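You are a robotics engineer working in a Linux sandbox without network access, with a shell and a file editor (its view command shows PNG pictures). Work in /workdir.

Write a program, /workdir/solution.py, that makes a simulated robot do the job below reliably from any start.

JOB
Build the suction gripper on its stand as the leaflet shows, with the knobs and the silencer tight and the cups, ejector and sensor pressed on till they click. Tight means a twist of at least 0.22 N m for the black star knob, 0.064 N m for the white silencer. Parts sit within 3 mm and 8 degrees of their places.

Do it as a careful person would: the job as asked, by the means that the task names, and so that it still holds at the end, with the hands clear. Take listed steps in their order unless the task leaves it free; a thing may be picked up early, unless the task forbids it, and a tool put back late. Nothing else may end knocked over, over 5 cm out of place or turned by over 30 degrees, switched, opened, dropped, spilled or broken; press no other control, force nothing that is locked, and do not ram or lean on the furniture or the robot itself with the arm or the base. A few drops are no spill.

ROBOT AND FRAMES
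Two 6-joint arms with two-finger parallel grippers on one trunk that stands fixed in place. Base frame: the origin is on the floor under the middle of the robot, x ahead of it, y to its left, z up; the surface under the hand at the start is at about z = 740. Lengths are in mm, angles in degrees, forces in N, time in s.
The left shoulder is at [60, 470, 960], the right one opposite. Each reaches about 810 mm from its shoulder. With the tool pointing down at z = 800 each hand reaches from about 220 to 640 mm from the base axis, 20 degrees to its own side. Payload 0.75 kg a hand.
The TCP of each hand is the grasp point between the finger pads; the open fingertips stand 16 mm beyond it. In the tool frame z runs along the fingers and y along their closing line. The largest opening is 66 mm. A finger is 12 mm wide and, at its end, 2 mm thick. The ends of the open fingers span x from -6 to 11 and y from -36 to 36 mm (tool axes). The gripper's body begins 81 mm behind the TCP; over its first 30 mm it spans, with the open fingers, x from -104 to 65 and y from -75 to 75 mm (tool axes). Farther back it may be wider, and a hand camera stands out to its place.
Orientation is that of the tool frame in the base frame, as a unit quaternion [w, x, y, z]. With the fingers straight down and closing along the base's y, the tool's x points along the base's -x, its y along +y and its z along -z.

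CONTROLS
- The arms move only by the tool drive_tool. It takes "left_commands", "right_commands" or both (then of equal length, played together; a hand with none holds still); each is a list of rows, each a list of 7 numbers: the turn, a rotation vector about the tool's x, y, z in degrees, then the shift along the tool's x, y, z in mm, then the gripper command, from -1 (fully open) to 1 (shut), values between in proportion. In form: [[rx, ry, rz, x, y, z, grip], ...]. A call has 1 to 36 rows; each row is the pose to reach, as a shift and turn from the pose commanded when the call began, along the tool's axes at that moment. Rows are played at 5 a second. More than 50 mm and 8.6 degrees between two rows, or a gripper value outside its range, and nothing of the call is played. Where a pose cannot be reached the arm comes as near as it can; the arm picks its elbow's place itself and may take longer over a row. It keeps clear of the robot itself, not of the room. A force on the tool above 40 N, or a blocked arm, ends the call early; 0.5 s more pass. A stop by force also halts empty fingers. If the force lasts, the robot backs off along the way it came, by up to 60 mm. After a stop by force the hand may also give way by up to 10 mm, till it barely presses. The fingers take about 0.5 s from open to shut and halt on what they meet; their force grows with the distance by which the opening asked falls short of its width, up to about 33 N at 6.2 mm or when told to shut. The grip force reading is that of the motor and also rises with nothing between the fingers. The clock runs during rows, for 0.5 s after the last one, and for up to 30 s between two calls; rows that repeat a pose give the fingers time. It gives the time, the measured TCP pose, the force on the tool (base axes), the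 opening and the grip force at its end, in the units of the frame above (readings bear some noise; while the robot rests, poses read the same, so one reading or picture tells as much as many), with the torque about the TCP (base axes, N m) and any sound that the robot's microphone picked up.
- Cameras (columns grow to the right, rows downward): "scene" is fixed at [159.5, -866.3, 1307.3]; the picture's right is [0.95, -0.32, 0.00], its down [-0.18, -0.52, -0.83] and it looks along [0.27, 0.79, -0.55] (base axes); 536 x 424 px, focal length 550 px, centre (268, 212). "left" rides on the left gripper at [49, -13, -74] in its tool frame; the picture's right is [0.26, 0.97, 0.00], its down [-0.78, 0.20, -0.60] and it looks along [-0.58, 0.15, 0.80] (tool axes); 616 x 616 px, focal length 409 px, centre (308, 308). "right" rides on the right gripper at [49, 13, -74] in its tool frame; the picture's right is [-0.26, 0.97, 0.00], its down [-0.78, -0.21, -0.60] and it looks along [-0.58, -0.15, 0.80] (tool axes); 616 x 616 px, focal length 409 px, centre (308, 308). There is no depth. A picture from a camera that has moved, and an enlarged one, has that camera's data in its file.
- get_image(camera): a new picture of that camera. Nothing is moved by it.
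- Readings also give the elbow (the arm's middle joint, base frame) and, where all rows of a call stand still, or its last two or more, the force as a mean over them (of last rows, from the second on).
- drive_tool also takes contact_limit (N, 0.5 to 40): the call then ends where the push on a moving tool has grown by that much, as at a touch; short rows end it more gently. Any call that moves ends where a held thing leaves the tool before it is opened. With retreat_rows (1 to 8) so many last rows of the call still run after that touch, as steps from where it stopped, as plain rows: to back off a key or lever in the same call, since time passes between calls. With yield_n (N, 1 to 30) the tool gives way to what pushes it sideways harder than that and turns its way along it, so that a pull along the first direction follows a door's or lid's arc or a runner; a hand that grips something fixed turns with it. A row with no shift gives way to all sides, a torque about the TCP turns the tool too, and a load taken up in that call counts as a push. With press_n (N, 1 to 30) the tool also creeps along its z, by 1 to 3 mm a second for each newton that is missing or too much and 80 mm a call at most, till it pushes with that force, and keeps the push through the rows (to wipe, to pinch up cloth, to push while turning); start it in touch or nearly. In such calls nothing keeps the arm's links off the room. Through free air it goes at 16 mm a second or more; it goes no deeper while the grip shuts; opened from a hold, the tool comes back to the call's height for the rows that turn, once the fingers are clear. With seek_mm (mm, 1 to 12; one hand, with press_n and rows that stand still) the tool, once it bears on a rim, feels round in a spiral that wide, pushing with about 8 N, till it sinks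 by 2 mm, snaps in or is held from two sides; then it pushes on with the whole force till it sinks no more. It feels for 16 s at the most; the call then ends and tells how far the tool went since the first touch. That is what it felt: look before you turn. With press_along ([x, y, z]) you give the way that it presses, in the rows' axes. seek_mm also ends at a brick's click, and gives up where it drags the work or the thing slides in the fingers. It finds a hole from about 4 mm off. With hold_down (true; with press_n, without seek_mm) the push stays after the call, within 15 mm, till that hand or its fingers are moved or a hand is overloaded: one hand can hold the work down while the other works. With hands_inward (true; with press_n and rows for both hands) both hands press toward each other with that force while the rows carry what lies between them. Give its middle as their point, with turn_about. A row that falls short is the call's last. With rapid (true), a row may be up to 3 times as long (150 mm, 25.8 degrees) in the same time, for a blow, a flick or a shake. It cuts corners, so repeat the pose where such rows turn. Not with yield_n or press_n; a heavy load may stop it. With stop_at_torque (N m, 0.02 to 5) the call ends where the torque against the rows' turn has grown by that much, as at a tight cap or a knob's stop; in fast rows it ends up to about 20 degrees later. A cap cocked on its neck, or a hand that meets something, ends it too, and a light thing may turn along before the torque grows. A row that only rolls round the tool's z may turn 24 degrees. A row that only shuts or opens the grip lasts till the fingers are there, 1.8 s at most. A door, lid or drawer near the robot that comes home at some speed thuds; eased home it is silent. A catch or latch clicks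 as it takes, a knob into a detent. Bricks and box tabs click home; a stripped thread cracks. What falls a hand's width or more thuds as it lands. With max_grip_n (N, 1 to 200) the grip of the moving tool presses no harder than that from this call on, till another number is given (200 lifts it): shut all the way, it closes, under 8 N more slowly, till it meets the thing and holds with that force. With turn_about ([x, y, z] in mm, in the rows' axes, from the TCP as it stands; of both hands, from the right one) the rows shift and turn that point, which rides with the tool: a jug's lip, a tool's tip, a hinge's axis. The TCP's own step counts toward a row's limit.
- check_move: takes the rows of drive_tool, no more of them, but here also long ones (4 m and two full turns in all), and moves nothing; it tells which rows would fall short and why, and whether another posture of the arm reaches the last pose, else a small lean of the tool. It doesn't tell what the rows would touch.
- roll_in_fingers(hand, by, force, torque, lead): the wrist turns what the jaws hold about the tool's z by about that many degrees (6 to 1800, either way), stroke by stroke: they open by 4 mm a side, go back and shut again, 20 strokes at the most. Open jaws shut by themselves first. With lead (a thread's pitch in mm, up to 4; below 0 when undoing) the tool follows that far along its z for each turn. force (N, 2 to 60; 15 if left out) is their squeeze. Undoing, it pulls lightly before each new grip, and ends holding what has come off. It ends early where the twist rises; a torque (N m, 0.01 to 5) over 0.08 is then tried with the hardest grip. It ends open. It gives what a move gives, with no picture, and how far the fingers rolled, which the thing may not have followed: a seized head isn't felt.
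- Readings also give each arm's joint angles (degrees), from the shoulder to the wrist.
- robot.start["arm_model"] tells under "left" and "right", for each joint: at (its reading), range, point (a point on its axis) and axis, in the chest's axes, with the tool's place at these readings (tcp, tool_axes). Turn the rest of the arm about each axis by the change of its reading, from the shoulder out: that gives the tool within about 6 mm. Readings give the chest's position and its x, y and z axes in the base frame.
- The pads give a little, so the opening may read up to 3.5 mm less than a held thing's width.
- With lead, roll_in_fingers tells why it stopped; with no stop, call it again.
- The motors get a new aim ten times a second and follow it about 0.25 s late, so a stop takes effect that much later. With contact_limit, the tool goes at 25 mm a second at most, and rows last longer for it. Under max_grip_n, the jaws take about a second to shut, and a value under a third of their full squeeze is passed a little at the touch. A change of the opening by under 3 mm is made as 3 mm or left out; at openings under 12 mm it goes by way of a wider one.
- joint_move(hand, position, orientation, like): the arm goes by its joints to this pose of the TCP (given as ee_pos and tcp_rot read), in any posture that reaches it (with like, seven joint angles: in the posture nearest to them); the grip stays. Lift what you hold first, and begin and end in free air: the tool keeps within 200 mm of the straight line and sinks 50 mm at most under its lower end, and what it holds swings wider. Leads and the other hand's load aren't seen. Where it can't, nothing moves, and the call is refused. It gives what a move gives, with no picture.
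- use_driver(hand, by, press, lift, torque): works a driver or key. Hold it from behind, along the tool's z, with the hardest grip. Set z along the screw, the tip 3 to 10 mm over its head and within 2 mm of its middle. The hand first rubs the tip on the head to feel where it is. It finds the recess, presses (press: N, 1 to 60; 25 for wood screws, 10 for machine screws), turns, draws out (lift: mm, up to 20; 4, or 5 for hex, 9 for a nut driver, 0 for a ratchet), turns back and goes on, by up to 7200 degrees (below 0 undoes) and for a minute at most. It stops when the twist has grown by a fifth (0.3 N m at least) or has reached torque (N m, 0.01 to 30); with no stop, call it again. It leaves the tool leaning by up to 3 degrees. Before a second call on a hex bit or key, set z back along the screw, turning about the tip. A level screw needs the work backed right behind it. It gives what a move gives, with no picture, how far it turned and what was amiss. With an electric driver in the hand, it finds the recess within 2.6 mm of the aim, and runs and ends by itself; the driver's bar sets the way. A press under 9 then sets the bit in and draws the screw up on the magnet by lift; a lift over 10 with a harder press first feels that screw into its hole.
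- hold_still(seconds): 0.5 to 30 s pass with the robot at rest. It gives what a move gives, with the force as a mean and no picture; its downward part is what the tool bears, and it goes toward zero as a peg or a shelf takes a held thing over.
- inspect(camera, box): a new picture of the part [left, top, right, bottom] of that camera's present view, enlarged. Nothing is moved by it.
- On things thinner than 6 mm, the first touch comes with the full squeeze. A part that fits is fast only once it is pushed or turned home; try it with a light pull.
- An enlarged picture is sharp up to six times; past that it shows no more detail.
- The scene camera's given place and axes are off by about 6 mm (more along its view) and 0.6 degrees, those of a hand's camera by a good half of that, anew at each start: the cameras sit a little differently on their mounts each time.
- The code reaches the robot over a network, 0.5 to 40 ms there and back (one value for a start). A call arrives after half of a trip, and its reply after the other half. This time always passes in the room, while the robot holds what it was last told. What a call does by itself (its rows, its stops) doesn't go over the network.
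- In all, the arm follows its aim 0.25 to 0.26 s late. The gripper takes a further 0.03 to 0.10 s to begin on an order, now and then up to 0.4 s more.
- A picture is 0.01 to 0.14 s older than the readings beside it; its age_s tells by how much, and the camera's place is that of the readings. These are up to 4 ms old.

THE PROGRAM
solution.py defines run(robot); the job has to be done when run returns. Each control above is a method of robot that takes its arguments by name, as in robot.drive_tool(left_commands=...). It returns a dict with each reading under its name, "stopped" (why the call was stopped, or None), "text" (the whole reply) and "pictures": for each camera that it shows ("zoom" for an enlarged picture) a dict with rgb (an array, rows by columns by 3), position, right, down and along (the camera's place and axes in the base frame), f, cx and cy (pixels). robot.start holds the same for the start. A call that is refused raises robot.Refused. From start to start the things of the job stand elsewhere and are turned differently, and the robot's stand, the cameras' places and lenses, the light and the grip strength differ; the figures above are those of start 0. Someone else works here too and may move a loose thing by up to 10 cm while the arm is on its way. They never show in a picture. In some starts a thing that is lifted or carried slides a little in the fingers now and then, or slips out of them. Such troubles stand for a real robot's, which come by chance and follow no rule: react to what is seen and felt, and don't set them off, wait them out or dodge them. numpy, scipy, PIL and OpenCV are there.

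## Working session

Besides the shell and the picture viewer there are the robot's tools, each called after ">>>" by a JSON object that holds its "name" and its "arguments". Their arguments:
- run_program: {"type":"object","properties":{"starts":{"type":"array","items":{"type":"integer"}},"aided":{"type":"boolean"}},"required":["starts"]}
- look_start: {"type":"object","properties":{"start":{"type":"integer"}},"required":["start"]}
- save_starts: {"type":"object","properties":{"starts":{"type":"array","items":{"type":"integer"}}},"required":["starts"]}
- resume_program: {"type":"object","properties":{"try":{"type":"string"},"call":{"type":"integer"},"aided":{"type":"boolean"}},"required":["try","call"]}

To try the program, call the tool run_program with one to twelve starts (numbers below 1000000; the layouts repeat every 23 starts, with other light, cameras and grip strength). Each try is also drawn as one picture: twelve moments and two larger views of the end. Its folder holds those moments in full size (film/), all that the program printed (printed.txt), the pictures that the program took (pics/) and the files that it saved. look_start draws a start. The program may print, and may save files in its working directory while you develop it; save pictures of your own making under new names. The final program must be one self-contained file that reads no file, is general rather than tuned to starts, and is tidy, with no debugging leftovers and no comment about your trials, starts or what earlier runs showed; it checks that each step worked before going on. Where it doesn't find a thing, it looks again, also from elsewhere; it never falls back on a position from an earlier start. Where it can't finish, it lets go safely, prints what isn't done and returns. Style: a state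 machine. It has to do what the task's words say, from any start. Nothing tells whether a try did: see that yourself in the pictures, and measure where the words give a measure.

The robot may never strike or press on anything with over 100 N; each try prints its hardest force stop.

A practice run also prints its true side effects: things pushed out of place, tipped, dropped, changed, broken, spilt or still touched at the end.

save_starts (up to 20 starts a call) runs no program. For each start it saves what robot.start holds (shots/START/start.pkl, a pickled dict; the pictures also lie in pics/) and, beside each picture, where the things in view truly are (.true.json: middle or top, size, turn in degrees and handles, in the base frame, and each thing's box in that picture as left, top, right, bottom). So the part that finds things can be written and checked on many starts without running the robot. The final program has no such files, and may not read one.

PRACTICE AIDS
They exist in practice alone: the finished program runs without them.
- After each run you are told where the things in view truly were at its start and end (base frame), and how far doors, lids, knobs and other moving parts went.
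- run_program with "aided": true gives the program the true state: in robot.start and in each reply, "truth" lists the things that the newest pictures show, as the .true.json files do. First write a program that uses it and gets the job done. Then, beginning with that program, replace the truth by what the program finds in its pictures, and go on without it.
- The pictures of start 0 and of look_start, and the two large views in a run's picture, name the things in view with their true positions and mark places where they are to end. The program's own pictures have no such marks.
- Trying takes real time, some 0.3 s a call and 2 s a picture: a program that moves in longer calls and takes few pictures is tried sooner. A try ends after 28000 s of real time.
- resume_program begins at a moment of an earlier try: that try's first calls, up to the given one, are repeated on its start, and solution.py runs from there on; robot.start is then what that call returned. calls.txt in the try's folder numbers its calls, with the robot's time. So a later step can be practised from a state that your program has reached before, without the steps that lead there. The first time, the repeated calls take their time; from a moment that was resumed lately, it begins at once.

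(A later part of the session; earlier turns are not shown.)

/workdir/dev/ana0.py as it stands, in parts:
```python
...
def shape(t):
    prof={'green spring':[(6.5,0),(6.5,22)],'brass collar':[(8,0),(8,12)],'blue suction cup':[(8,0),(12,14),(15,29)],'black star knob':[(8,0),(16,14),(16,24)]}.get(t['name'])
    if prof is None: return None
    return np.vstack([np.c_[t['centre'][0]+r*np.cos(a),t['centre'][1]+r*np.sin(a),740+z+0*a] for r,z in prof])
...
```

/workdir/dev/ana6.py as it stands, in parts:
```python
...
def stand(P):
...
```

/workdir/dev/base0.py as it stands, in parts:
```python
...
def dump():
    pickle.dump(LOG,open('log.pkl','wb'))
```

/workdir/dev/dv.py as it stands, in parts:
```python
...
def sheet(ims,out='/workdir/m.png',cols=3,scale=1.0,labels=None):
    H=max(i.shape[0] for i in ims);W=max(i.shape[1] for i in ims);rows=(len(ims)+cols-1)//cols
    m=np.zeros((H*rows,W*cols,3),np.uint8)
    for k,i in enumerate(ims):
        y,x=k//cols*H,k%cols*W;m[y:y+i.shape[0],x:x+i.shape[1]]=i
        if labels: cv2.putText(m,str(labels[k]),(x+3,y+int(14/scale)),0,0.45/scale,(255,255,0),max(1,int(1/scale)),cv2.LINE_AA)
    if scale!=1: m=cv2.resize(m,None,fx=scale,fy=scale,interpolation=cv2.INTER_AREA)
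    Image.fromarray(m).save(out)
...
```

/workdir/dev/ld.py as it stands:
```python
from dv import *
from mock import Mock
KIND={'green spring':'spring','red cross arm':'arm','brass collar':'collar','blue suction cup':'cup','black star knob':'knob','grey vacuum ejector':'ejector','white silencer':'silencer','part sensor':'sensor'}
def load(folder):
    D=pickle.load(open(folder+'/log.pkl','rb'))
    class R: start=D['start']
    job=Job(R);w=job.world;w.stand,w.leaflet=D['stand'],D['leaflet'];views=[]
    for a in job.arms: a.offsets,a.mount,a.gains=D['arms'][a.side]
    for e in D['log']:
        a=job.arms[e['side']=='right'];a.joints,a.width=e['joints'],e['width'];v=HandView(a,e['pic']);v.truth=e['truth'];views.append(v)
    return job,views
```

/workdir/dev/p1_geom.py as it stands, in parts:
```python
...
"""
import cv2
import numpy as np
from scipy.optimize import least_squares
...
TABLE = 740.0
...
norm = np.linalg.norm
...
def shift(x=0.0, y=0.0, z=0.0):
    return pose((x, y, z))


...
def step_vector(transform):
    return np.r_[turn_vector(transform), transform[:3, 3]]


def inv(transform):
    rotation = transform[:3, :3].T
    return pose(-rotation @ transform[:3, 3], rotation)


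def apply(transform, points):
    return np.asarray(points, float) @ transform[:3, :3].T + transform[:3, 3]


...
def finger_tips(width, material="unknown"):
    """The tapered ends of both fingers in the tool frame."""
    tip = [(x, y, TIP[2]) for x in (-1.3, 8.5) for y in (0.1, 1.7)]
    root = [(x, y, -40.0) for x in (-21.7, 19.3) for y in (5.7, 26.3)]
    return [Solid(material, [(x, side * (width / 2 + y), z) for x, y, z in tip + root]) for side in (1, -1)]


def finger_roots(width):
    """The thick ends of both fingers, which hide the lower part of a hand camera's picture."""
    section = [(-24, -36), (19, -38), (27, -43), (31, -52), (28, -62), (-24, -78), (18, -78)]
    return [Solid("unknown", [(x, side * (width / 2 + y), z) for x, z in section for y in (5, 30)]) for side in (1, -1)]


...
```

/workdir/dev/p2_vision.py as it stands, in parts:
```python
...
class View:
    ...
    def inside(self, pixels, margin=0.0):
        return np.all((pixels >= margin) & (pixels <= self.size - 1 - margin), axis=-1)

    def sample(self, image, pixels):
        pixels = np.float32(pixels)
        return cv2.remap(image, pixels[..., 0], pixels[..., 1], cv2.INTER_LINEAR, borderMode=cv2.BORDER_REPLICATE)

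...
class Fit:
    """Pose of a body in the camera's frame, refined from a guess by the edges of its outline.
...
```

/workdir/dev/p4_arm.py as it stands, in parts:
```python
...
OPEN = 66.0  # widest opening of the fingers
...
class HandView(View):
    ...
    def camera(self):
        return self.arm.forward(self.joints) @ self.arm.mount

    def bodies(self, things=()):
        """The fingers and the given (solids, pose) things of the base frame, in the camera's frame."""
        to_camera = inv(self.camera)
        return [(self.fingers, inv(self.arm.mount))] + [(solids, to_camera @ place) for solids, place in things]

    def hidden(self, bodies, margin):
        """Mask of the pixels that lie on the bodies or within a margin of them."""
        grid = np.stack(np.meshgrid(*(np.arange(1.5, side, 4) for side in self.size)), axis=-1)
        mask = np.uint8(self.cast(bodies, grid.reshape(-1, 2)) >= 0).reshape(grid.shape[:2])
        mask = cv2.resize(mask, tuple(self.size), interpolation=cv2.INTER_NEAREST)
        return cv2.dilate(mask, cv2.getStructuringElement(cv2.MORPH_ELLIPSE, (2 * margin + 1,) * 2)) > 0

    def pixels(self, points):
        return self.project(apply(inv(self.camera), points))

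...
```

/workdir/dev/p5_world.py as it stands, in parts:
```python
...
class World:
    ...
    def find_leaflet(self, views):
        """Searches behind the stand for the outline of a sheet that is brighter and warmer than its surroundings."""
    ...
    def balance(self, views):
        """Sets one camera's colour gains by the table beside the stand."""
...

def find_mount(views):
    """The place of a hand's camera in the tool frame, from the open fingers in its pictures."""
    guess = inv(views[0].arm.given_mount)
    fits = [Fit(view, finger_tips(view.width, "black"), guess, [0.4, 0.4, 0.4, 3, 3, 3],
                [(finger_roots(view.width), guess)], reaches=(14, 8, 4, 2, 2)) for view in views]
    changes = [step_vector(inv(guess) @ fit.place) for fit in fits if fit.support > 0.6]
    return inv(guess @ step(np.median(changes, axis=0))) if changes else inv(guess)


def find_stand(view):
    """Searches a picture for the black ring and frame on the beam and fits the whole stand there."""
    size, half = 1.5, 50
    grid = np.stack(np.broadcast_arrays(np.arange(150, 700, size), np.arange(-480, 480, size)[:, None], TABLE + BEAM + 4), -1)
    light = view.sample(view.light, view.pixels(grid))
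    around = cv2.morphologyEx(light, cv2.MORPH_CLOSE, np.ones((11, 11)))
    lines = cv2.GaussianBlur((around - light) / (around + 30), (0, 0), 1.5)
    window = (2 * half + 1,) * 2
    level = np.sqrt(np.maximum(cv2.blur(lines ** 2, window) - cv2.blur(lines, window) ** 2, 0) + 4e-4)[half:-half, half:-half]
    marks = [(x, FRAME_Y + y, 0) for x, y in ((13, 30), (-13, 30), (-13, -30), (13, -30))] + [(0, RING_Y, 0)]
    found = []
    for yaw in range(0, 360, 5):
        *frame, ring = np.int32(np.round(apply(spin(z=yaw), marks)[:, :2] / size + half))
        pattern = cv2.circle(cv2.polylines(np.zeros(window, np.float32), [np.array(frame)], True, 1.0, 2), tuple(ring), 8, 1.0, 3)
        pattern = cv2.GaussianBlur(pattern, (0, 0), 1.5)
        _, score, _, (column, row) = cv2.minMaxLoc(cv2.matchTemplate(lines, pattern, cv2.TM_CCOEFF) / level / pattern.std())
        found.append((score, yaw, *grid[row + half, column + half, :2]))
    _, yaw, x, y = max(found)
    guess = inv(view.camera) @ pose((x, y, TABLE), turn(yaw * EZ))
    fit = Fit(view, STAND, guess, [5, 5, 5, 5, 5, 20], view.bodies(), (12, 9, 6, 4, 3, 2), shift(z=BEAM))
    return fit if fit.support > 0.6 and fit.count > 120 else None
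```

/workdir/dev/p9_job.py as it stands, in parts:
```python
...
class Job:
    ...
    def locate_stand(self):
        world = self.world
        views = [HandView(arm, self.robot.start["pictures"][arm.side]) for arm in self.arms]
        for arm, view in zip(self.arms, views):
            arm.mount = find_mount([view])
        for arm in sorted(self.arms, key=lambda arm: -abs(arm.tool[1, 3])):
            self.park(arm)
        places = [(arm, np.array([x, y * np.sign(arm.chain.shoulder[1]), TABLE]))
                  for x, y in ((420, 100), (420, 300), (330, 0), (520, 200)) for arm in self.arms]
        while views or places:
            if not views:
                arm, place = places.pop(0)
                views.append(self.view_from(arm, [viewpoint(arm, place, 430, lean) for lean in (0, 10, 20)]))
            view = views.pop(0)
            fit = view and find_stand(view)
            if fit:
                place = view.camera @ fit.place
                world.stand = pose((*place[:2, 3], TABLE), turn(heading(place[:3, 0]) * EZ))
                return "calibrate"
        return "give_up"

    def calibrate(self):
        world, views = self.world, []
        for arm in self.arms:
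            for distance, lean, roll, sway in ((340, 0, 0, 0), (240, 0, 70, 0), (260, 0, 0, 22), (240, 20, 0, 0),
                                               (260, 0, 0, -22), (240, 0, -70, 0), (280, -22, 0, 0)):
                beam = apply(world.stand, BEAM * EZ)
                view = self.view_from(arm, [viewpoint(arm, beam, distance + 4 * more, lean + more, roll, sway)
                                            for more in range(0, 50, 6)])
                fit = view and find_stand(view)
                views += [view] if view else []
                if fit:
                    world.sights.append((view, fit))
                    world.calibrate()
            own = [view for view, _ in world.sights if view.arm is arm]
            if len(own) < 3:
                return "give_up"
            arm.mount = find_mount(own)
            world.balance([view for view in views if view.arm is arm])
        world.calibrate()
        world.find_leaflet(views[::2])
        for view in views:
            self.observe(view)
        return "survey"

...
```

>>> {"name": "run_program", "arguments": {"starts": [3,5,7,10,14,16,17], "aided": true}}

```text
start 3: the program ran to its end; ended at 89 s after 44 calls; force stops 0; side effects: none; picture: runs/016_start3/film.png
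truly, at the start (base frame, mm): green spring middle [593.0, 228.0, 751.0], turned 89.0 degrees; red cross arm middle [592.0, 346.0, 769.0], turned 147.0 degrees; red cross arm middle [411.0, -525.0, 769.0], turned -152.0 degrees; green spring middle [258.0, 39.0, 751.0], turned 134.0 degrees; green spring middle [525.0, 46.0, 751.0], turned -28.0 degrees; brass collar middle [423.0, 355.0, 746.0], turned -88.0 degrees; brass collar middle [368.0, 349.0, 746.0], turned -175.0 degrees; brass collar middle [477.0, -311.0, 746.0], turned 81.0 degrees; green spring middle [263.0, -196.0, 751.0], turned 165.0 degrees; brass collar middle [250.0, -117.0, 746.0], turned 63.0 degrees; blue suction cup middle [581.0, -35.0, 754.0], turned -156.0 degrees; blue suction cup middle [484.0, 388.0, 754.0], turned -160.0 degrees; black star knob middle [577.0, 99.0, 753.0], turned -119.0 degrees; blue suction cup middle [515.0, -156.0, 754.0], turned 140.0 degrees; blue suction cup middle [318.0, -309.0, 754.0], turned -168.0 degrees; grey vacuum ejector middle [386.0, 230.0, 751.0], turned -83.0 degrees
truly, at the end (base frame, mm): red cross arm middle [592.0, 346.0, 769.0], turned 147.0 degrees; red cross arm middle [411.0, -525.0, 769.0], turned -152.0 degrees; green spring middle [258.0, 39.0, 751.0], turned 134.0 degrees; green spring middle [525.0, 46.0, 751.0], turned -28.0 degrees; brass collar middle [368.0, 349.0, 746.0], turned -175.0 degrees; brass collar middle [477.0, -311.0, 746.0], turned 81.0 degrees; green spring middle [263.0, -196.0, 751.0], turned 165.0 degrees; brass collar middle [250.0, -117.0, 746.0], turned 63.0 degrees; blue suction cup middle [581.0, -35.0, 754.0], turned -156.0 degrees; black star knob middle [577.0, 99.0, 753.0], turned -119.0 degrees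; blue suction cup middle [515.0, -156.0, 754.0], turned 140.0 degrees; blue suction cup middle [318.0, -309.0, 754.0], turned -168.0 degrees; grey vacuum ejector middle [386.0, 230.0, 751.0], turned -83.0 degrees; black star knob middle [414.0, -285.0, 753.0], turned 109.0 degrees; white silencer middle [286.0, -259.0, 749.0], turned 13.0 degrees; part sensor middle [536.0, -434.0, 749.0], turned 161.0 degrees
calibrate 0 0.6
survey 14 8.6
choose 20 0.7
[ 0.000e+00  0.000e+00 -6.000e-01  3.986e+02 -2.400e+01  7.400e+02] [  0.   0.   2. 280. -54.   0.] [7, 7] 0

start 5: the program ran to its end; ended at 97 s after 46 calls; force stops 0; side effects: none; picture: runs/016_start5/film.png
truly, at the start (base frame, mm): green spring middle [555.0, 289.0, 751.0], turned -157.0 degrees; red cross arm middle [445.0, 372.0, 769.0], turned -92.0 degrees; red cross arm middle [286.0, -95.0, 769.0], turned -71.0 degrees; green spring middle [403.0, 485.0, 751.0], turned 127.0 degrees; green spring middle [481.0, 304.0, 751.0], turned 20.0 degrees; brass collar middle [542.0, 236.0, 746.0], turned -8.0 degrees; brass collar middle [457.0, 463.0, 746.0], turned 126.0 degrees; brass collar middle [481.0, -137.0, 746.0], turned -145.0 degrees; green spring middle [485.0, -332.0, 751.0], turned 38.0 degrees; brass collar middle [520.0, 81.0, 746.0], turned 45.0 degrees; blue suction cup middle [380.0, 534.0, 754.0], turned 81.0 degrees; blue suction cup middle [497.0, 523.0, 754.0], turned 116.0 degrees; black star knob middle [529.0, -14.0, 753.0], turned 141.0 degrees; blue suction cup middle [350.0, -355.0, 754.0], turned 39.0 degrees; blue suction cup middle [276.0, -254.0, 754.0], turned 169.0 degrees; grey vacuum ejector middle [286.0, 544.0, 751.0], turned -3.0 degrees
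truly, at the end (base frame, mm): green spring middle [555.0, 289.0, 751.0], turned -157.0 degrees; red cross arm middle [445.0, 372.0, 769.0], turned -92.0 degrees; red cross arm middle [286.0, -95.0, 769.0], turned -71.0 degrees; green spring middle [403.0, 485.0, 751.0], turned 127.0 degrees; green spring middle [481.0, 304.0, 751.0], turned 20.0 degrees; brass collar middle [542.0, 236.0, 746.0], turned -8.0 degrees; brass collar middle [457.0, 463.0, 746.0], turned 126.0 degrees; brass collar middle [481.0, -137.0, 746.0], turned -145.0 degrees; green spring middle [485.0, -332.0, 751.0], turned 38.0 degrees; brass collar middle [520.0, 81.0, 746.0], turned 45.0 degrees; blue suction cup middle [380.0, 534.0, 754.0], turned 81.0 degrees; blue suction cup middle [497.0, 523.0, 754.0], turned 116.0 degrees; black star knob middle [529.0, -14.0, 753.0], turned 141.0 degrees; blue suction cup middle [350.0, -355.0, 754.0], turned 39.0 degrees; blue suction cup middle [276.0, -254.0, 754.0], turned 169.0 degrees; grey vacuum ejector middle [286.0, 544.0, 751.0], turned -3.0 degrees
calibrate 0 0.4
survey 14 8.4
choose 20 0.6
[0.000e+00 0.000e+00 1.000e-01 3.588e+02 1.325e+02 7.400e+02] [  0.   0.  -4. 262.   0.   0.] [7, 7] 8

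start 7: the program ran to its end; ended at 87 s after 42 calls; force stops 0; side effects: none; picture: runs/016_start7/film.png
truly, at the start (base frame, mm): green spring middle [499.0, 30.0, 751.0], turned 140.0 degrees; red cross arm middle [410.0, 279.0, 769.0], turned 81.0 degrees; red cross arm middle [272.0, -463.0, 769.0], turned -83.0 degrees; green spring middle [429.0, -210.0, 751.0], turned -35.0 degrees; green spring middle [502.0, 77.0, 751.0], turned 63.0 degrees; brass collar middle [242.0, 345.0, 746.0], turned 37.0 degrees; brass collar middle [291.0, 365.0, 746.0], turned -3.0 degrees; brass collar middle [288.0, -256.0, 746.0], turned -132.0 degrees; green spring middle [488.0, -245.0, 751.0], turned 105.0 degrees; brass collar middle [289.0, -202.0, 746.0], turned 117.0 degrees; blue suction cup middle [250.0, 176.0, 754.0], turned -7.0 degrees; blue suction cup middle [549.0, 294.0, 754.0], turned 75.0 degrees; black star knob middle [540.0, 160.0, 753.0], turned 139.0 degrees; blue suction cup middle [562.0, -230.0, 754.0], turned 117.0 degrees; blue suction cup middle [410.0, -385.0, 754.0], turned 139.0 degrees; grey vacuum ejector middle [494.0, 353.0, 751.0], turned -7.0 degrees
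truly, at the end (base frame, mm): green spring middle [499.0, 30.0, 751.0], turned 140.0 degrees; red cross arm middle [410.0, 279.0, 769.0], turned 81.0 degrees; red cross arm middle [272.0, -463.0, 769.0], turned -83.0 degrees; green spring middle [429.0, -210.0, 751.0], turned -35.0 degrees; green spring middle [502.0, 77.0, 751.0], turned 63.0 degrees; brass collar middle [242.0, 345.0, 746.0], turned 37.0 degrees; brass collar middle [291.0, 365.0, 746.0], turned -3.0 degrees; brass collar middle [288.0, -256.0, 746.0], turned -132.0 degrees; brass collar middle [289.0, -202.0, 746.0], turned 117.0 degrees; blue suction cup middle [250.0, 176.0, 754.0], turned -7.0 degrees; blue suction cup middle [549.0, 294.0, 754.0], turned 75.0 degrees; black star knob middle [540.0, 160.0, 753.0], turned 139.0 degrees; blue suction cup middle [562.0, -230.0, 754.0], turned 117.0 degrees; blue suction cup middle [410.0, -385.0, 754.0], turned 139.0 degrees; grey vacuum ejector middle [494.0, 353.0, 751.0], turned -7.0 degrees; black star knob middle [482.0, -17.0, 753.0], turned 11.0 degrees
calibrate 0 0.4
survey 14 8.2
choose 19 0.6
[0.000e+00 0.000e+00 4.000e-01 3.506e+02 2.890e+01 7.400e+02] [  0.   0.   0. 256.  90.   0.] [7, 7] 5

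start 10: the program ran to its end; ended at 91 s after 44 calls; force stops 0; side effects: none; picture: runs/016_start10/film.png
truly, at the start (base frame, mm): green spring middle [512.0, 268.0, 751.0], turned -95.0 degrees; red cross arm middle [425.0, 425.0, 769.0], turned 19.0 degrees; red cross arm middle [338.0, -125.0, 769.0], turned 86.0 degrees; green spring middle [663.0, 386.0, 751.0], turned 90.0 degrees; green spring middle [535.0, 163.0, 751.0], turned 47.0 degrees; brass collar middle [453.0, 158.0, 746.0], turned 128.0 degrees; brass collar middle [292.0, 337.0, 746.0], turned 101.0 degrees; brass collar middle [466.0, -41.0, 746.0], turned -31.0 degrees; green spring middle [573.0, 175.0, 751.0], turned 82.0 degrees; brass collar middle [510.0, -328.0, 746.0], turned 119.0 degrees; blue suction cup middle [334.0, 581.0, 754.0], turned -99.0 degrees; blue suction cup middle [251.0, 405.0, 754.0], turned -124.0 degrees; black star knob middle [530.0, 337.0, 753.0], turned 123.0 degrees; blue suction cup middle [379.0, -216.0, 754.0], turned 12.0 degrees; blue suction cup middle [277.0, -246.0, 754.0], turned 108.0 degrees; grey vacuum ejector middle [537.0, 545.0, 751.0], turned 156.0 degrees
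truly, at the end (base frame, mm): green spring middle [512.0, 268.0, 751.0], turned -95.0 degrees; red cross arm middle [425.0, 425.0, 769.0], turned 19.0 degrees; red cross arm middle [338.0, -125.0, 769.0], turned 86.0 degrees; green spring middle [663.0, 386.0, 751.0], turned 90.0 degrees; green spring middle [535.0, 163.0, 751.0], turned 47.0 degrees; brass collar middle [453.0, 158.0, 746.0], turned 128.0 degrees; brass collar middle [292.0, 337.0, 746.0], turned 101.0 degrees; brass collar middle [466.0, -41.0, 746.0], turned -31.0 degrees; green spring middle [573.0, 175.0, 751.0], turned 82.0 degrees; brass collar middle [510.0, -328.0, 746.0], turned 119.0 degrees; blue suction cup middle [334.0, 581.0, 754.0], turned -99.0 degrees; blue suction cup middle [251.0, 405.0, 754.0], turned -124.0 degrees; black star knob middle [530.0, 337.0, 753.0], turned 123.0 degrees; blue suction cup middle [379.0, -216.0, 754.0], turned 12.0 degrees; blue suction cup middle [277.0, -246.0, 754.0], turned 108.0 degrees; grey vacuum ejector middle [537.0, 545.0, 751.0], turned 156.0 degrees
calibrate 0 0.4
survey 14 8.3
choose 20 0.6
[  0.    0.    1.6 354.6 135.6 740. ] [  0.   0.  -8. 286.  18.   0.] [7, 7] 11

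start 14: the program ran to its end; ended at 90 s after 44 calls; force stops 0; side effects: none; picture: runs/016_start14/film.png
truly, at the start (base frame, mm): green spring middle [239.0, -9.0, 751.0], turned -171.0 degrees; red cross arm middle [431.0, 237.0, 769.0], turned -94.0 degrees; red cross arm middle [716.0, -372.0, 769.0], turned 159.0 degrees; green spring middle [296.0, 93.0, 751.0], turned -64.0 degrees; green spring middle [527.0, -89.0, 751.0], turned 57.0 degrees; brass collar middle [312.0, 321.0, 746.0], turned -9.0 degrees; brass collar middle [277.0, 278.0, 746.0], turned 32.0 degrees; brass collar middle [277.0, -118.0, 746.0], turned -62.0 degrees; green spring middle [562.0, -36.0, 751.0], turned 146.0 degrees; brass collar middle [382.0, -337.0, 746.0], turned 157.0 degrees; blue suction cup middle [599.0, 122.0, 754.0], turned -103.0 degrees; blue suction cup middle [307.0, 415.0, 754.0], turned -27.0 degrees; black star knob middle [527.0, 28.0, 753.0], turned -173.0 degrees; blue suction cup middle [556.0, -280.0, 754.0], turned 143.0 degrees; blue suction cup middle [337.0, -257.0, 754.0], turned -90.0 degrees; grey vacuum ejector middle [492.0, 326.0, 751.0], turned 17.0 degrees
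truly, at the end (base frame, mm): green spring middle [239.0, -9.0, 751.0], turned -171.0 degrees; red cross arm middle [431.0, 237.0, 769.0], turned -94.0 degrees; red cross arm middle [716.0, -372.0, 769.0], turned 159.0 degrees; green spring middle [296.0, 93.0, 751.0], turned -64.0 degrees; green spring middle [527.0, -89.0, 751.0], turned 57.0 degrees; brass collar middle [312.0, 321.0, 746.0], turned -9.0 degrees; brass collar middle [277.0, 278.0, 746.0], turned 32.0 degrees; brass collar middle [277.0, -118.0, 746.0], turned -62.0 degrees; green spring middle [562.0, -36.0, 751.0], turned 146.0 degrees; brass collar middle [382.0, -337.0, 746.0], turned 157.0 degrees; blue suction cup middle [599.0, 122.0, 754.0], turned -103.0 degrees; blue suction cup middle [307.0, 415.0, 754.0], turned -27.0 degrees; black star knob middle [527.0, 28.0, 753.0], turned -173.0 degrees; blue suction cup middle [556.0, -280.0, 754.0], turned 143.0 degrees; blue suction cup middle [337.0, -257.0, 754.0], turned -90.0 degrees; grey vacuum ejector middle [492.0, 326.0, 751.0], turned 17.0 degrees
calibrate 0 0.4
survey 14 8.3
choose 20 0.7
[ 0.000e+00  0.000e+00 -6.000e-01  3.938e+02 -2.590e+01  7.400e+02] [  0.   0.   4. 268. -24.   0.] [7, 7] 5

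start 16: the program ran to its end; ended at 91 s after 44 calls; force stops 0; side effects: none; picture: runs/016_start16/film.png
truly, at the start (base frame, mm): green spring middle [590.0, -88.0, 751.0], turned 103.0 degrees; red cross arm middle [336.0, 206.0, 769.0], turned -69.0 degrees; red cross arm middle [651.0, -375.0, 769.0], turned -111.0 degrees; green spring middle [626.0, 162.0, 751.0], turned -162.0 degrees; green spring middle [301.0, -294.0, 751.0], turned -69.0 degrees; brass collar middle [292.0, 332.0, 746.0], turned 10.0 degrees; brass collar middle [520.0, -33.0, 746.0], turned -98.0 degrees; brass collar middle [608.0, -44.0, 746.0], turned 122.0 degrees; green spring middle [570.0, -1.0, 751.0], turned 152.0 degrees; brass collar middle [525.0, -206.0, 746.0], turned 166.0 degrees; blue suction cup middle [475.0, 243.0, 754.0], turned -162.0 degrees; blue suction cup middle [364.0, 328.0, 754.0], turned -124.0 degrees; black star knob middle [553.0, 203.0, 753.0], turned -144.0 degrees; blue suction cup middle [624.0, -207.0, 754.0], turned -59.0 degrees; blue suction cup middle [532.0, -127.0, 754.0], turned -99.0 degrees; grey vacuum ejector middle [316.0, 451.0, 751.0], turned 29.0 degrees
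truly, at the end (base frame, mm): green spring middle [590.0, -88.0, 751.0], turned 103.0 degrees; red cross arm middle [336.0, 206.0, 769.0], turned -69.0 degrees; red cross arm middle [651.0, -375.0, 769.0], turned -111.0 degrees; green spring middle [626.0, 162.0, 751.0], turned -162.0 degrees; green spring middle [301.0, -294.0, 751.0], turned -69.0 degrees; brass collar middle [292.0, 332.0, 746.0], turned 10.0 degrees; brass collar middle [520.0, -33.0, 746.0], turned -98.0 degrees; brass collar middle [608.0, -44.0, 746.0], turned 122.0 degrees; green spring middle [570.0, -1.0, 751.0], turned 152.0 degrees; brass collar middle [525.0, -206.0, 746.0], turned 166.0 degrees; blue suction cup middle [475.0, 243.0, 754.0], turned -162.0 degrees; blue suction cup middle [364.0, 328.0, 754.0], turned -124.0 degrees; black star knob middle [553.0, 203.0, 753.0], turned -144.0 degrees; blue suction cup middle [624.0, -207.0, 754.0], turned -59.0 degrees; blue suction cup middle [532.0, -127.0, 754.0], turned -99.0 degrees; grey vacuum ejector middle [316.0, 451.0, 751.0], turned 29.0 degrees
calibrate 0 0.4
survey 14 8.4
choose 20 0.6
[ 0.000e+00  0.000e+00 -1.000e-01  3.978e+02 -2.460e+01  7.400e+02] [  0.   0.   0. 274. -36.   0.] [7, 7] 0

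start 17: the program ran to its end; ended at 96 s after 49 calls; force stops 0; side effects: none; picture: runs/016_start17/film.png
truly, at the start (base frame, mm): green spring middle [587.0, -103.0, 751.0], turned 141.0 degrees; red cross arm middle [412.0, 228.0, 769.0], turned -99.0 degrees; red cross arm middle [654.0, -219.0, 769.0], turned -15.0 degrees; green spring middle [573.0, 132.0, 751.0], turned 23.0 degrees; green spring middle [501.0, -354.0, 751.0], turned 59.0 degrees; brass collar middle [629.0, 75.0, 746.0], turned -79.0 degrees; brass collar middle [413.0, 169.0, 746.0], turned -31.0 degrees; brass collar middle [312.0, -120.0, 746.0], turned 26.0 degrees; green spring middle [284.0, -437.0, 751.0], turned -102.0 degrees; brass collar middle [535.0, -377.0, 746.0], turned -94.0 degrees; blue suction cup middle [371.0, 331.0, 754.0], turned 67.0 degrees; blue suction cup middle [726.0, 295.0, 754.0], turned 139.0 degrees; black star knob middle [577.0, 242.0, 753.0], turned -104.0 degrees; blue suction cup middle [407.0, -385.0, 754.0], turned -39.0 degrees; blue suction cup middle [330.0, -403.0, 754.0], turned 49.0 degrees; grey vacuum ejector middle [567.0, 395.0, 751.0], turned -36.0 degrees
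truly, at the end (base frame, mm): green spring middle [587.0, -103.0, 751.0], turned 141.0 degrees; red cross arm middle [412.0, 228.0, 769.0], turned -99.0 degrees; red cross arm middle [654.0, -219.0, 769.0], turned -15.0 degrees; green spring middle [573.0, 132.0, 751.0], turned 23.0 degrees; green spring middle [501.0, -354.0, 751.0], turned 59.0 degrees; brass collar middle [629.0, 75.0, 746.0], turned -79.0 degrees; brass collar middle [413.0, 169.0, 746.0], turned -31.0 degrees; brass collar middle [312.0, -120.0, 746.0], turned 26.0 degrees; green spring middle [284.0, -437.0, 751.0], turned -102.0 degrees; brass collar middle [535.0, -377.0, 746.0], turned -94.0 degrees; blue suction cup middle [726.0, 295.0, 754.0], turned 139.0 degrees; black star knob middle [577.0, 242.0, 753.0], turned -104.0 degrees; blue suction cup middle [407.0, -385.0, 754.0], turned -39.0 degrees; blue suction cup middle [330.0, -403.0, 754.0], turned 49.0 degrees; grey vacuum ejector middle [567.0, 395.0, 751.0], turned -36.0 degrees; black star knob middle [570.0, -238.0, 753.0], turned 20.0 degrees
calibrate 1 0.9
survey 15 8.4
choose 22 0.7
[ 0.000e+00  0.000e+00  7.000e-01  4.522e+02 -1.420e+01  7.400e+02] [  0.   0.   8. 292.   0.   0.] [7, 7] 4
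```

```bash
cd /workdir; cat > dev/t12.py <<'E'
from ld import *
ims=[];lab=[]
G=np.stack(np.broadcast_arrays(np.arange(1000,100,-2.5)[:,None],np.arange(1000,-850,-2.5),TABLE+8),-1)
for f in sorted(glob.glob('runs/01[56]_start*')):
    job,V=load(f);w=job.world
    best=np.zeros(G.shape[:2]);im=np.zeros(G.shape,np.uint8);T={}
    for v in V:
        px=v.pixels(G);s=v.camera[:3,3]-G;q=s[...,2]/norm(s,axis=-1)
        q=q*v.inside(px,3)*(v.sample(np.uint8(v.hidden(v.bodies(),8)),px)==0)*(apply(inv(v.camera),G)[...,2]>10)
        m=q>best;im[m]=np.uint8(np.clip(v.sample(v.colour,px),0,255))[m];best=np.maximum(best,q)
        for t in v.truth:T[tuple(t['centre'])]=t
    for c in T: cv2.circle(im,(int((1000-c[1])/2.5),int((1000-c[0])/2.5)),2,(255,0,255),-1)
    for y in range(-800,1000,100): cv2.putText(im,str(y//100),(int((1000-y)/2.5)-4,355),0,.4,(255,255,0));cv2.line(im,(int((1000-y)/2.5),0),(int((1000-y)/2.5),8),(255,255,0))
    ims.append(im);lab.append(f[9:]+str(w.stand[:2,3].round()))
sheet(ims,cols=3,scale=.75,labels=lab)
E
python3 dev/t12.py
```

```text
(no output)
```

View /workdir/m.png

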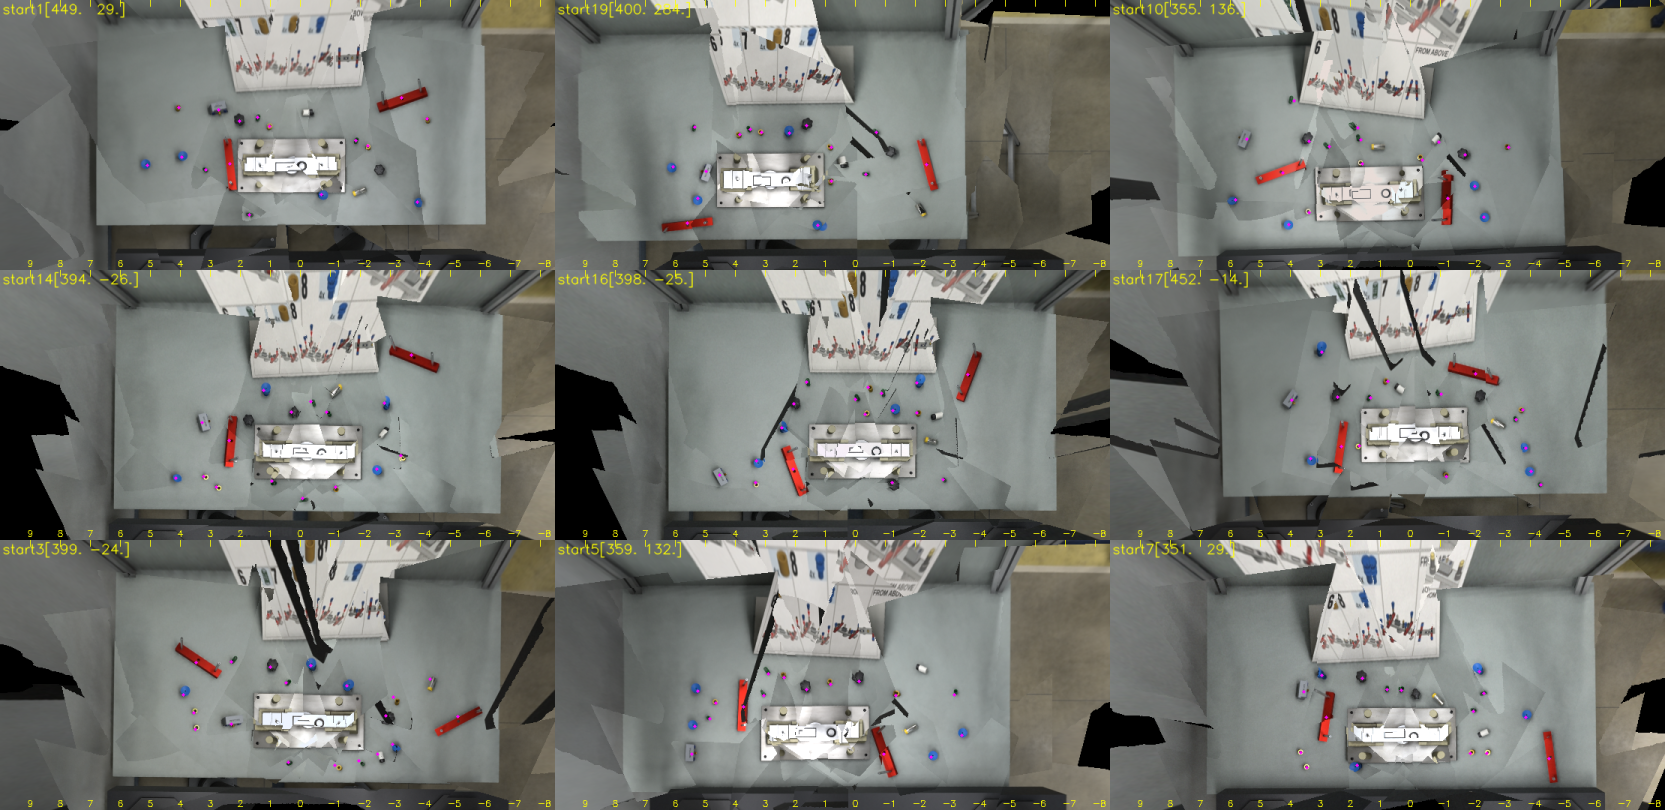

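```bash
cd /workdir; cat > dev/t13.py <<'E'
from ld import *
ims=[];lab=[]
for f in sorted(glob.glob('runs/01[56]_start*')):
    job,V=load(f);w=job.world
    for a in job.arms:
        own=[v for v in V if v.arm is a];g=inv(a.given_mount)
        fits=[Fit(v, finger_tips(v.width, "black"), g, [0.4, 0.4, 0.4, 3, 3, 3],[(finger_roots(v.width), g)], reaches=(14, 8, 4, 2, 2)) for v in own[:7]]
        print(f[9:],a.side,step_vector(inv(a.given_mount)@a.mount),np.round([x.support for x in fits],2),a.offsets,round(own[0].f))
        im=np.uint8(np.median([v.rgb for v in own],axis=0));m=own[0].hidden(own[0].bodies(),0)
        cv2.drawContours(im,cv2.findContours(np.uint8(m),cv2.RETR_LIST,cv2.CHAIN_APPROX_NONE)[0],-1,(255,255,0),1)
        ims.append(im);lab.append(f[9:])
sheet(ims,cols=6,scale=.42,labels=lab)
E
python3 dev/t13.py
```

```text
start1 left [0.12 0.57 0.34 0.06 2.58 2.16] [0.97 0.99 0.51 1.   0.71 1.   1.  ] [ 0.8   0.42 -0.44 -1.77  0.22 -1.28] 409
start1 right [ 0.09 -0.51 -0.44 -1.78  0.4  -0.28] [0.98 0.99 0.99 0.99 0.98 1.   0.99] [ 0.42  0.34  0.02 -1.42 -0.11  4.  ] 409
start19 left [ 0.03  0.04  0.29 -2.46  0.58  2.54] [1.   1.   1.   0.98 1.   0.99 1.  ] [-1.45 -0.29  0.49  2.3   0.03  1.85] 409
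start19 right [ 0.21  0.61 -0.6   0.36 -1.49  5.13] [0.9  0.93 0.91 0.89 0.91 0.92 0.91] [ 0.79 -0.47  0.17 -1.97  0.4   0.94] 409
start10 left [ 0.18  0.35  0.25 -3.71  1.46  0.35] [0.55 0.98 0.99 0.51 0.75 0.99 0.99] [-0.22  0.49 -0.66 -1.86  0.81  3.71] 409
start10 right [ 0.1  -0.17 -0.19 -2.02 -1.94  1.51] [0.69 0.98 0.71 0.7  0.99 0.7  0.71] [ 0.51  0.31 -0.33 -0.9  -1.35 -4.55] 409
start14 left [ 0.41  0.2  -0.41 -0.42 -2.7   1.45] [0.99 0.98 1.   0.98 0.57 1.   1.  ] [-0.04 -0.18  0.22  2.56 -0.56 -2.75] 409
start14 right [ 0.  0.  0.  0. -0.  0.] [0.54 0.52 0.53 0.55 0.54 0.38 0.5 ] [-0.36  0.14  0.3  -1.34  2.22  0.1 ] 409
start16 left [-0.07 -0.08 -0.13  1.79 -3.25  3.18] [0.94 0.93 1.   0.73 0.71 0.73 0.94] [-1.66 -0.97  0.45  5.25  1.35 -2.41] 409
start16 right [ 0.  0.  0.  0. -0. -0.] [0.42 0.54 0.44 0.45 0.53 0.43 0.45] [ 0.45  0.82 -0.41 -2.3   0.56  1.95] 409
start17 left [ 0.  0.  0.  0. -0. -0.] [0.49 0.5  0.52 0.51 0.5  0.5  0.5 ] [-1.11 -0.86 -0.07  1.49  1.37  3.92] 409
start17 right [-0.22 -0.72  0.32  1.38 -1.77 -0.96] [0.78 0.83 0.81 0.84 0.8  0.79 0.77] [-0.63 -1.4   0.7   3.18 -0.65 -3.85] 409
start3 left [ 0.22  0.39  0.15 -0.39 -0.64 -2.39] [0.99 1.   0.97 0.99 0.98 1.   1.  ] [ 2.04  0.93 -1.29 -3.06 -1.15  2.11] 409
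start3 right [ 0.19 -0.08 -0.13 -0.45 -0.74  7.06] [0.67 0.44 0.44 0.67 0.51 0.48 0.49] [-0.47 -2.39  1.77 -0.45  1.1   3.17] 409
start5 left [ 0.03  0.13  0.11  1.32 -4.02  4.36] [0.48 0.9  0.48 0.48 0.5  0.99 0.66] [-0.19 -0.46 -0.29 -0.46 -1.1  -0.2 ] 409
start5 right [ 0.23  0.91 -0.85 -1.65 -1.79  6.17] [0.9  0.99 0.88 0.91 0.91 0.91 0.9 ] [ 0.9  -0.02 -0.74 -3.16 -0.82  2.49] 409
start7 left [ 0.12 -0.39  0.01 -1.36  3.17 -2.67] [0.73 0.71 0.77 0.76 0.6  0.79 0.75] [ 0.87  1.31 -0.97 -2.5  -0.07 -1.  ] 409
start7 right [ 0.14 -0.13 -0.36  0.67  1.21 -2.4 ] [0.99 0.99 0.99 0.99 0.96 0.99 1.  ] [ 2.42  0.66 -0.42 -6.18 -1.45 -0.37] 409
```

View /workdir/m.png

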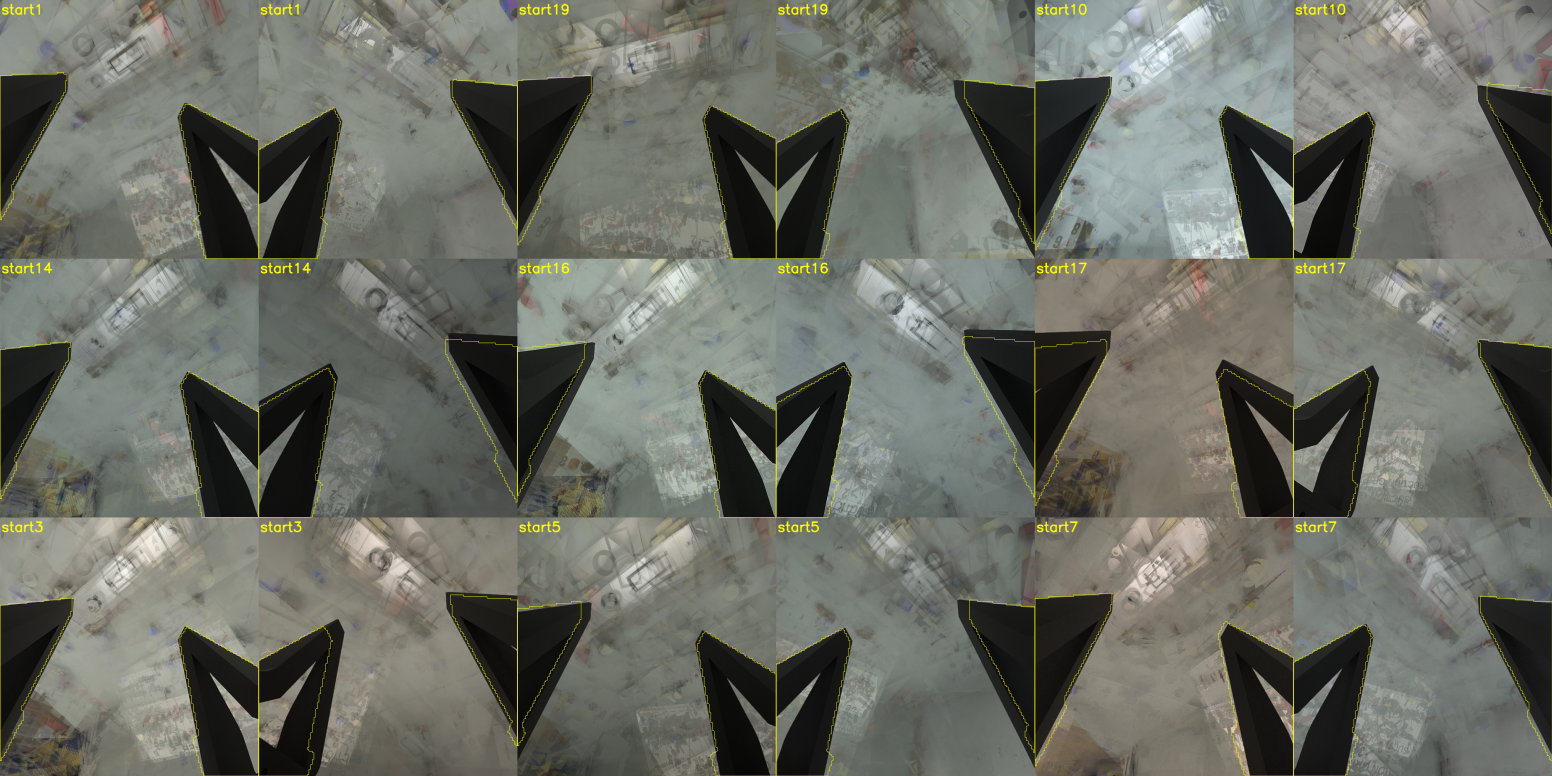

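```bash
cd /workdir; python3 - <<'E'
s=open('dev/p5_world.py').read()
i=s.index('def find_mount');j=s.index('def find_stand')
s=s[:i]+'''def find_mount(views):
    """The place of a hand's camera in the tool frame, from the open fingers that all its pictures share."""
    view = copy.copy(views[0])
    view.rgb = np.percentile([each.rgb for each in views], 70, axis=0)
    view.balance(view.arm.gains)
    guess, tips, fits = inv(view.arm.given_mount), finger_tips(OPEN, "black"), []
    for move in itertools.product((-6, 0, 6), repeat=3):
        start = shift(*move) @ guess
        for reaches in ((14, 8), (4, 2, 2)):
            fit = Fit(view, tips, guess, [0.35, 0.35, 0.35, 4, 4, 4], [(finger_roots(OPEN), start)], reaches, start=start)
            start = fit.place
        fits.append(fit)
    return inv(max(fits, key=lambda fit: fit.support - 0.2 * fit.error).place)


'''+s[j:]
open('dev/p5_world.py','w').write(s)
s=open('dev/p1_geom.py').read()
s=s.replace('import cv2\n','import copy\nimport itertools\n\nimport cv2\n')
open('dev/p1_geom.py','w').write(s)
s=open('dev/p9_job.py').read()
s=s.replace('''        for arm, view in zip(self.arms, views):
            arm.mount = find_mount([view])
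''','')
s=s.replace('''            arm.mount = find_mount(own)
            world.balance([view for view in views if view.arm is arm])
        world.calibrate()
''','''            arm.mount = find_mount(own)
            world.calibrate()
            world.balance(own)
''').replace('''                fit = view and find_stand(view)
                views += [view] if view else []
                if fit:
                    world.sights.append((view, fit))
                    world.calibrate()
''','''                fit = view and find_stand(view)
                if fit:
                    world.sights.append((view, fit))
                    world.calibrate()
''').replace("        world, views = self.world, []\n","        world = self.world\n").replace("        world.find_leaflet(views[::2])\n","        views = [view for view, _ in world.sights]\n        world.find_leaflet(views[::2])\n")
open('dev/p9_job.py','w').write(s)
E
cat > dev/t13.py <<'E'
from ld import *
import time
ims=[];lab=[]
for f in sorted(glob.glob('runs/01[56]_start*')):
    job,V=load(f);w=job.world;k=len(V)
    first=1 if f.endswith('t1') or f.endswith('t17') else 0
    for v in V[first:first+14]:
        fit=find_stand(v)
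        if fit: w.sights.append((v,fit))
    for a in job.arms:
        own=[v for v,_ in w.sights if v.arm is a];t=time.time();a.mount=find_mount(own);t=time.time()-t
        v=copy.copy(own[0]);v.rgb=np.percentile([e.rgb for e in own],70,axis=0);v.balance(a.gains);g=inv(a.mount)
        x=Fit(v, finger_tips(66, "black"), g, [0.4, 0.4, 0.4, 3, 3, 3],[(finger_roots(66), g)], reaches=(2,))
        print(f[9:],a.side,step_vector(inv(a.given_mount)@a.mount),round(x.support,2),round(x.error,2),x.spread,round(t,1))
        im=np.uint8(v.rgb);m=own[0].hidden(own[0].bodies(),0)
        cv2.drawContours(im,cv2.findContours(np.uint8(m),cv2.RETR_LIST,cv2.CHAIN_APPROX_NONE)[0],-1,(255,255,0),1)
        ims.append(im);lab.append(f[9:])
    w.calibrate()
    for a in job.arms: w.balance([v for v in V if v.arm is a])
    print('   ',w.stand[:2,3],[a.offsets for a in job.arms],np.std([step_vector(inv(v.camera@x.place)@w.stand) for v,x in w.sights],axis=0))
    D=pickle.load(open(f+'/log.pkl','rb'));D.update(stand=w.stand,arms={a.side:(a.offsets,a.mount,a.gains) for a in job.arms});pickle.dump(D,open(f+'/log.pkl','wb'))
sheet(ims,cols=6,scale=.42,labels=lab)
E
python3 dev/t13.py
```

```text
start1 left [0.11 0.57 0.35 0.06 2.52 2.33] 1.0 0.15 [0.12 0.12 0.07 0.04 0.04 0.13] 0.6
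start1 right [ 0.09 -0.49 -0.43 -1.8   0.34 -0.09] 1.0 0.22 [0.13 0.12 0.09 0.05 0.05 0.14] 0.6
    [448.72  29.33] [array([ 0.79,  0.4 , -0.44, -1.77,  0.22, -1.28]), array([ 0.41,  0.31,  0.04, -1.43, -0.11,  4.  ])] [0.08 0.11 0.04 0.43 0.58 0.3 ]
start19 left [ 0.04  0.05  0.29 -2.48  0.62  2.4 ] 1.0 0.19 [0.12 0.12 0.08 0.05 0.04 0.14] 0.6
start19 right [ 0.14 -0.47  0.21  4.54  0.18 -1.76] 1.0 0.18 [0.13 0.12 0.09 0.05 0.04 0.15] 0.6
    [397.51 279.14] [array([-0.71, -0.28,  0.5 ,  2.32,  0.01,  1.97]), array([ 0.74,  0.04, -0.29, -1.88,  0.69,  0.17])] [0.15 0.19 0.11 0.93 0.64 0.5 ]
start10 left [ 0.17  0.36  0.24 -3.72  1.39  0.58] 1.0 0.19 [0.12 0.12 0.08 0.05 0.04 0.14] 0.5
start10 right [ 0.05 -0.05 -0.28 -0.48 -1.16 -5.23] 1.0 0.18 [0.14 0.12 0.1  0.06 0.05 0.15] 0.6
    [350.05 131.47] [array([ 0.57,  0.49, -0.7 , -1.86,  0.84,  3.73]), array([ 0.61,  0.45,  0.09, -0.98, -1.48, -3.49])] [0.13 0.25 0.08 0.67 0.39 0.55]
start14 left [ 0.4   0.2  -0.42 -0.41 -2.72  1.47] 1.0 0.2 [0.12 0.12 0.09 0.05 0.04 0.13] 0.5
start14 right [ 0.1  -0.26  0.04 -1.07  2.46  3.09] 1.0 0.2 [0.12 0.12 0.07 0.05 0.04 0.13] 0.5
    [396.64 -24.09] [array([-0.36, -0.16,  0.19,  2.56, -0.55, -2.69]), array([-0.36,  0.06,  0.27, -1.2 ,  2.2 , -0.48])] [0.16 0.26 0.06 0.88 0.75 0.34]
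start16 left [-0.09  0.05 -0.22 -0.49 -1.96 -3.23] 1.0 0.2 [0.13 0.12 0.09 0.06 0.05 0.15] 0.5
start16 right [ 0.13 -0.4   0.49  0.36  2.37  4.01] 1.0 0.25 [0.12 0.12 0.07 0.04 0.04 0.13] 0.6
    [398.91 -21.84] [array([-2.07, -0.33,  0.26,  5.25,  1.18, -2.34]), array([ 0.6 ,  0.47, -0.11, -2.29,  0.49,  0.85])] [0.13 0.29 0.07 1.23 0.8  0.4 ]
start17 left [ 0.27  0.11  0.05 -0.75  6.38 -2.01] 1.0 0.19 [0.13 0.12 0.08 0.05 0.04 0.15] 0.6
start17 right [ 0.17 -0.23 -0.47 -1.73  1.85 -9.63] 1.0 0.17 [0.14 0.12 0.1  0.06 0.05 0.17] 0.6
    [453.54 -17.12] [array([-1.03, -0.2 , -0.32,  1.56,  1.1 ,  3.87]), array([-0.81, -0.21, -0.01,  3.23, -1.04, -2.94])] [0.36 0.23 0.13 1.25 0.89 0.62]
start3 left [ 0.21  0.37  0.16 -0.36 -0.61 -2.56] 1.0 0.21 [0.13 0.12 0.09 0.06 0.05 0.15] 0.5
start3 right [ 0.22  0.97 -0.9  -7.49  3.02  2.5 ] 0.91 0.17 [0.13 0.13 0.08 0.05 0.05 0.14] 0.5
    [400.32 -23.43] [array([ 1.9 ,  1.03, -1.42, -3.07, -1.11,  2.47]), array([-0.26, -1.37,  1.03, -0.52,  0.98,  4.11])] [0.17 0.17 0.08 1.34 1.43 0.68]
start5 left [ 0.02  0.47 -0.15 -1.32 -2.64 -2.46] 1.0 0.16 [0.13 0.12 0.09 0.06 0.05 0.14] 0.6
start5 right [ 0.18 -0.31  0.06  2.8  -0.11 -1.07] 1.0 0.16 [0.13 0.12 0.09 0.05 0.04 0.14] 0.6
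    [353.14 129.66] [array([ 0.36,  0.14, -0.09, -0.42, -1.65, -0.4 ]), array([ 1.07,  0.36, -0.61, -3.03, -0.94,  1.6 ])] [0.13 0.17 0.05 0.44 0.39 0.37]
start7 left [ 0.02  0.07 -0.38 -3.33  1.19  2.04] 1.0 0.2 [0.12 0.12 0.08 0.05 0.04 0.14] 0.5
start7 right [ 0.14 -0.13 -0.35  0.67  1.25 -2.58] 1.0 0.16 [0.13 0.12 0.08 0.05 0.04 0.14] 0.5
    [349.68  29.55] [array([ 0.87,  0.46, -0.39, -2.47,  0.07, -1.61]), array([ 2.53,  0.71, -0.48, -6.18, -1.43, -0.24])] [0.13 0.19 0.04 0.59 0.57 0.4 ]
```

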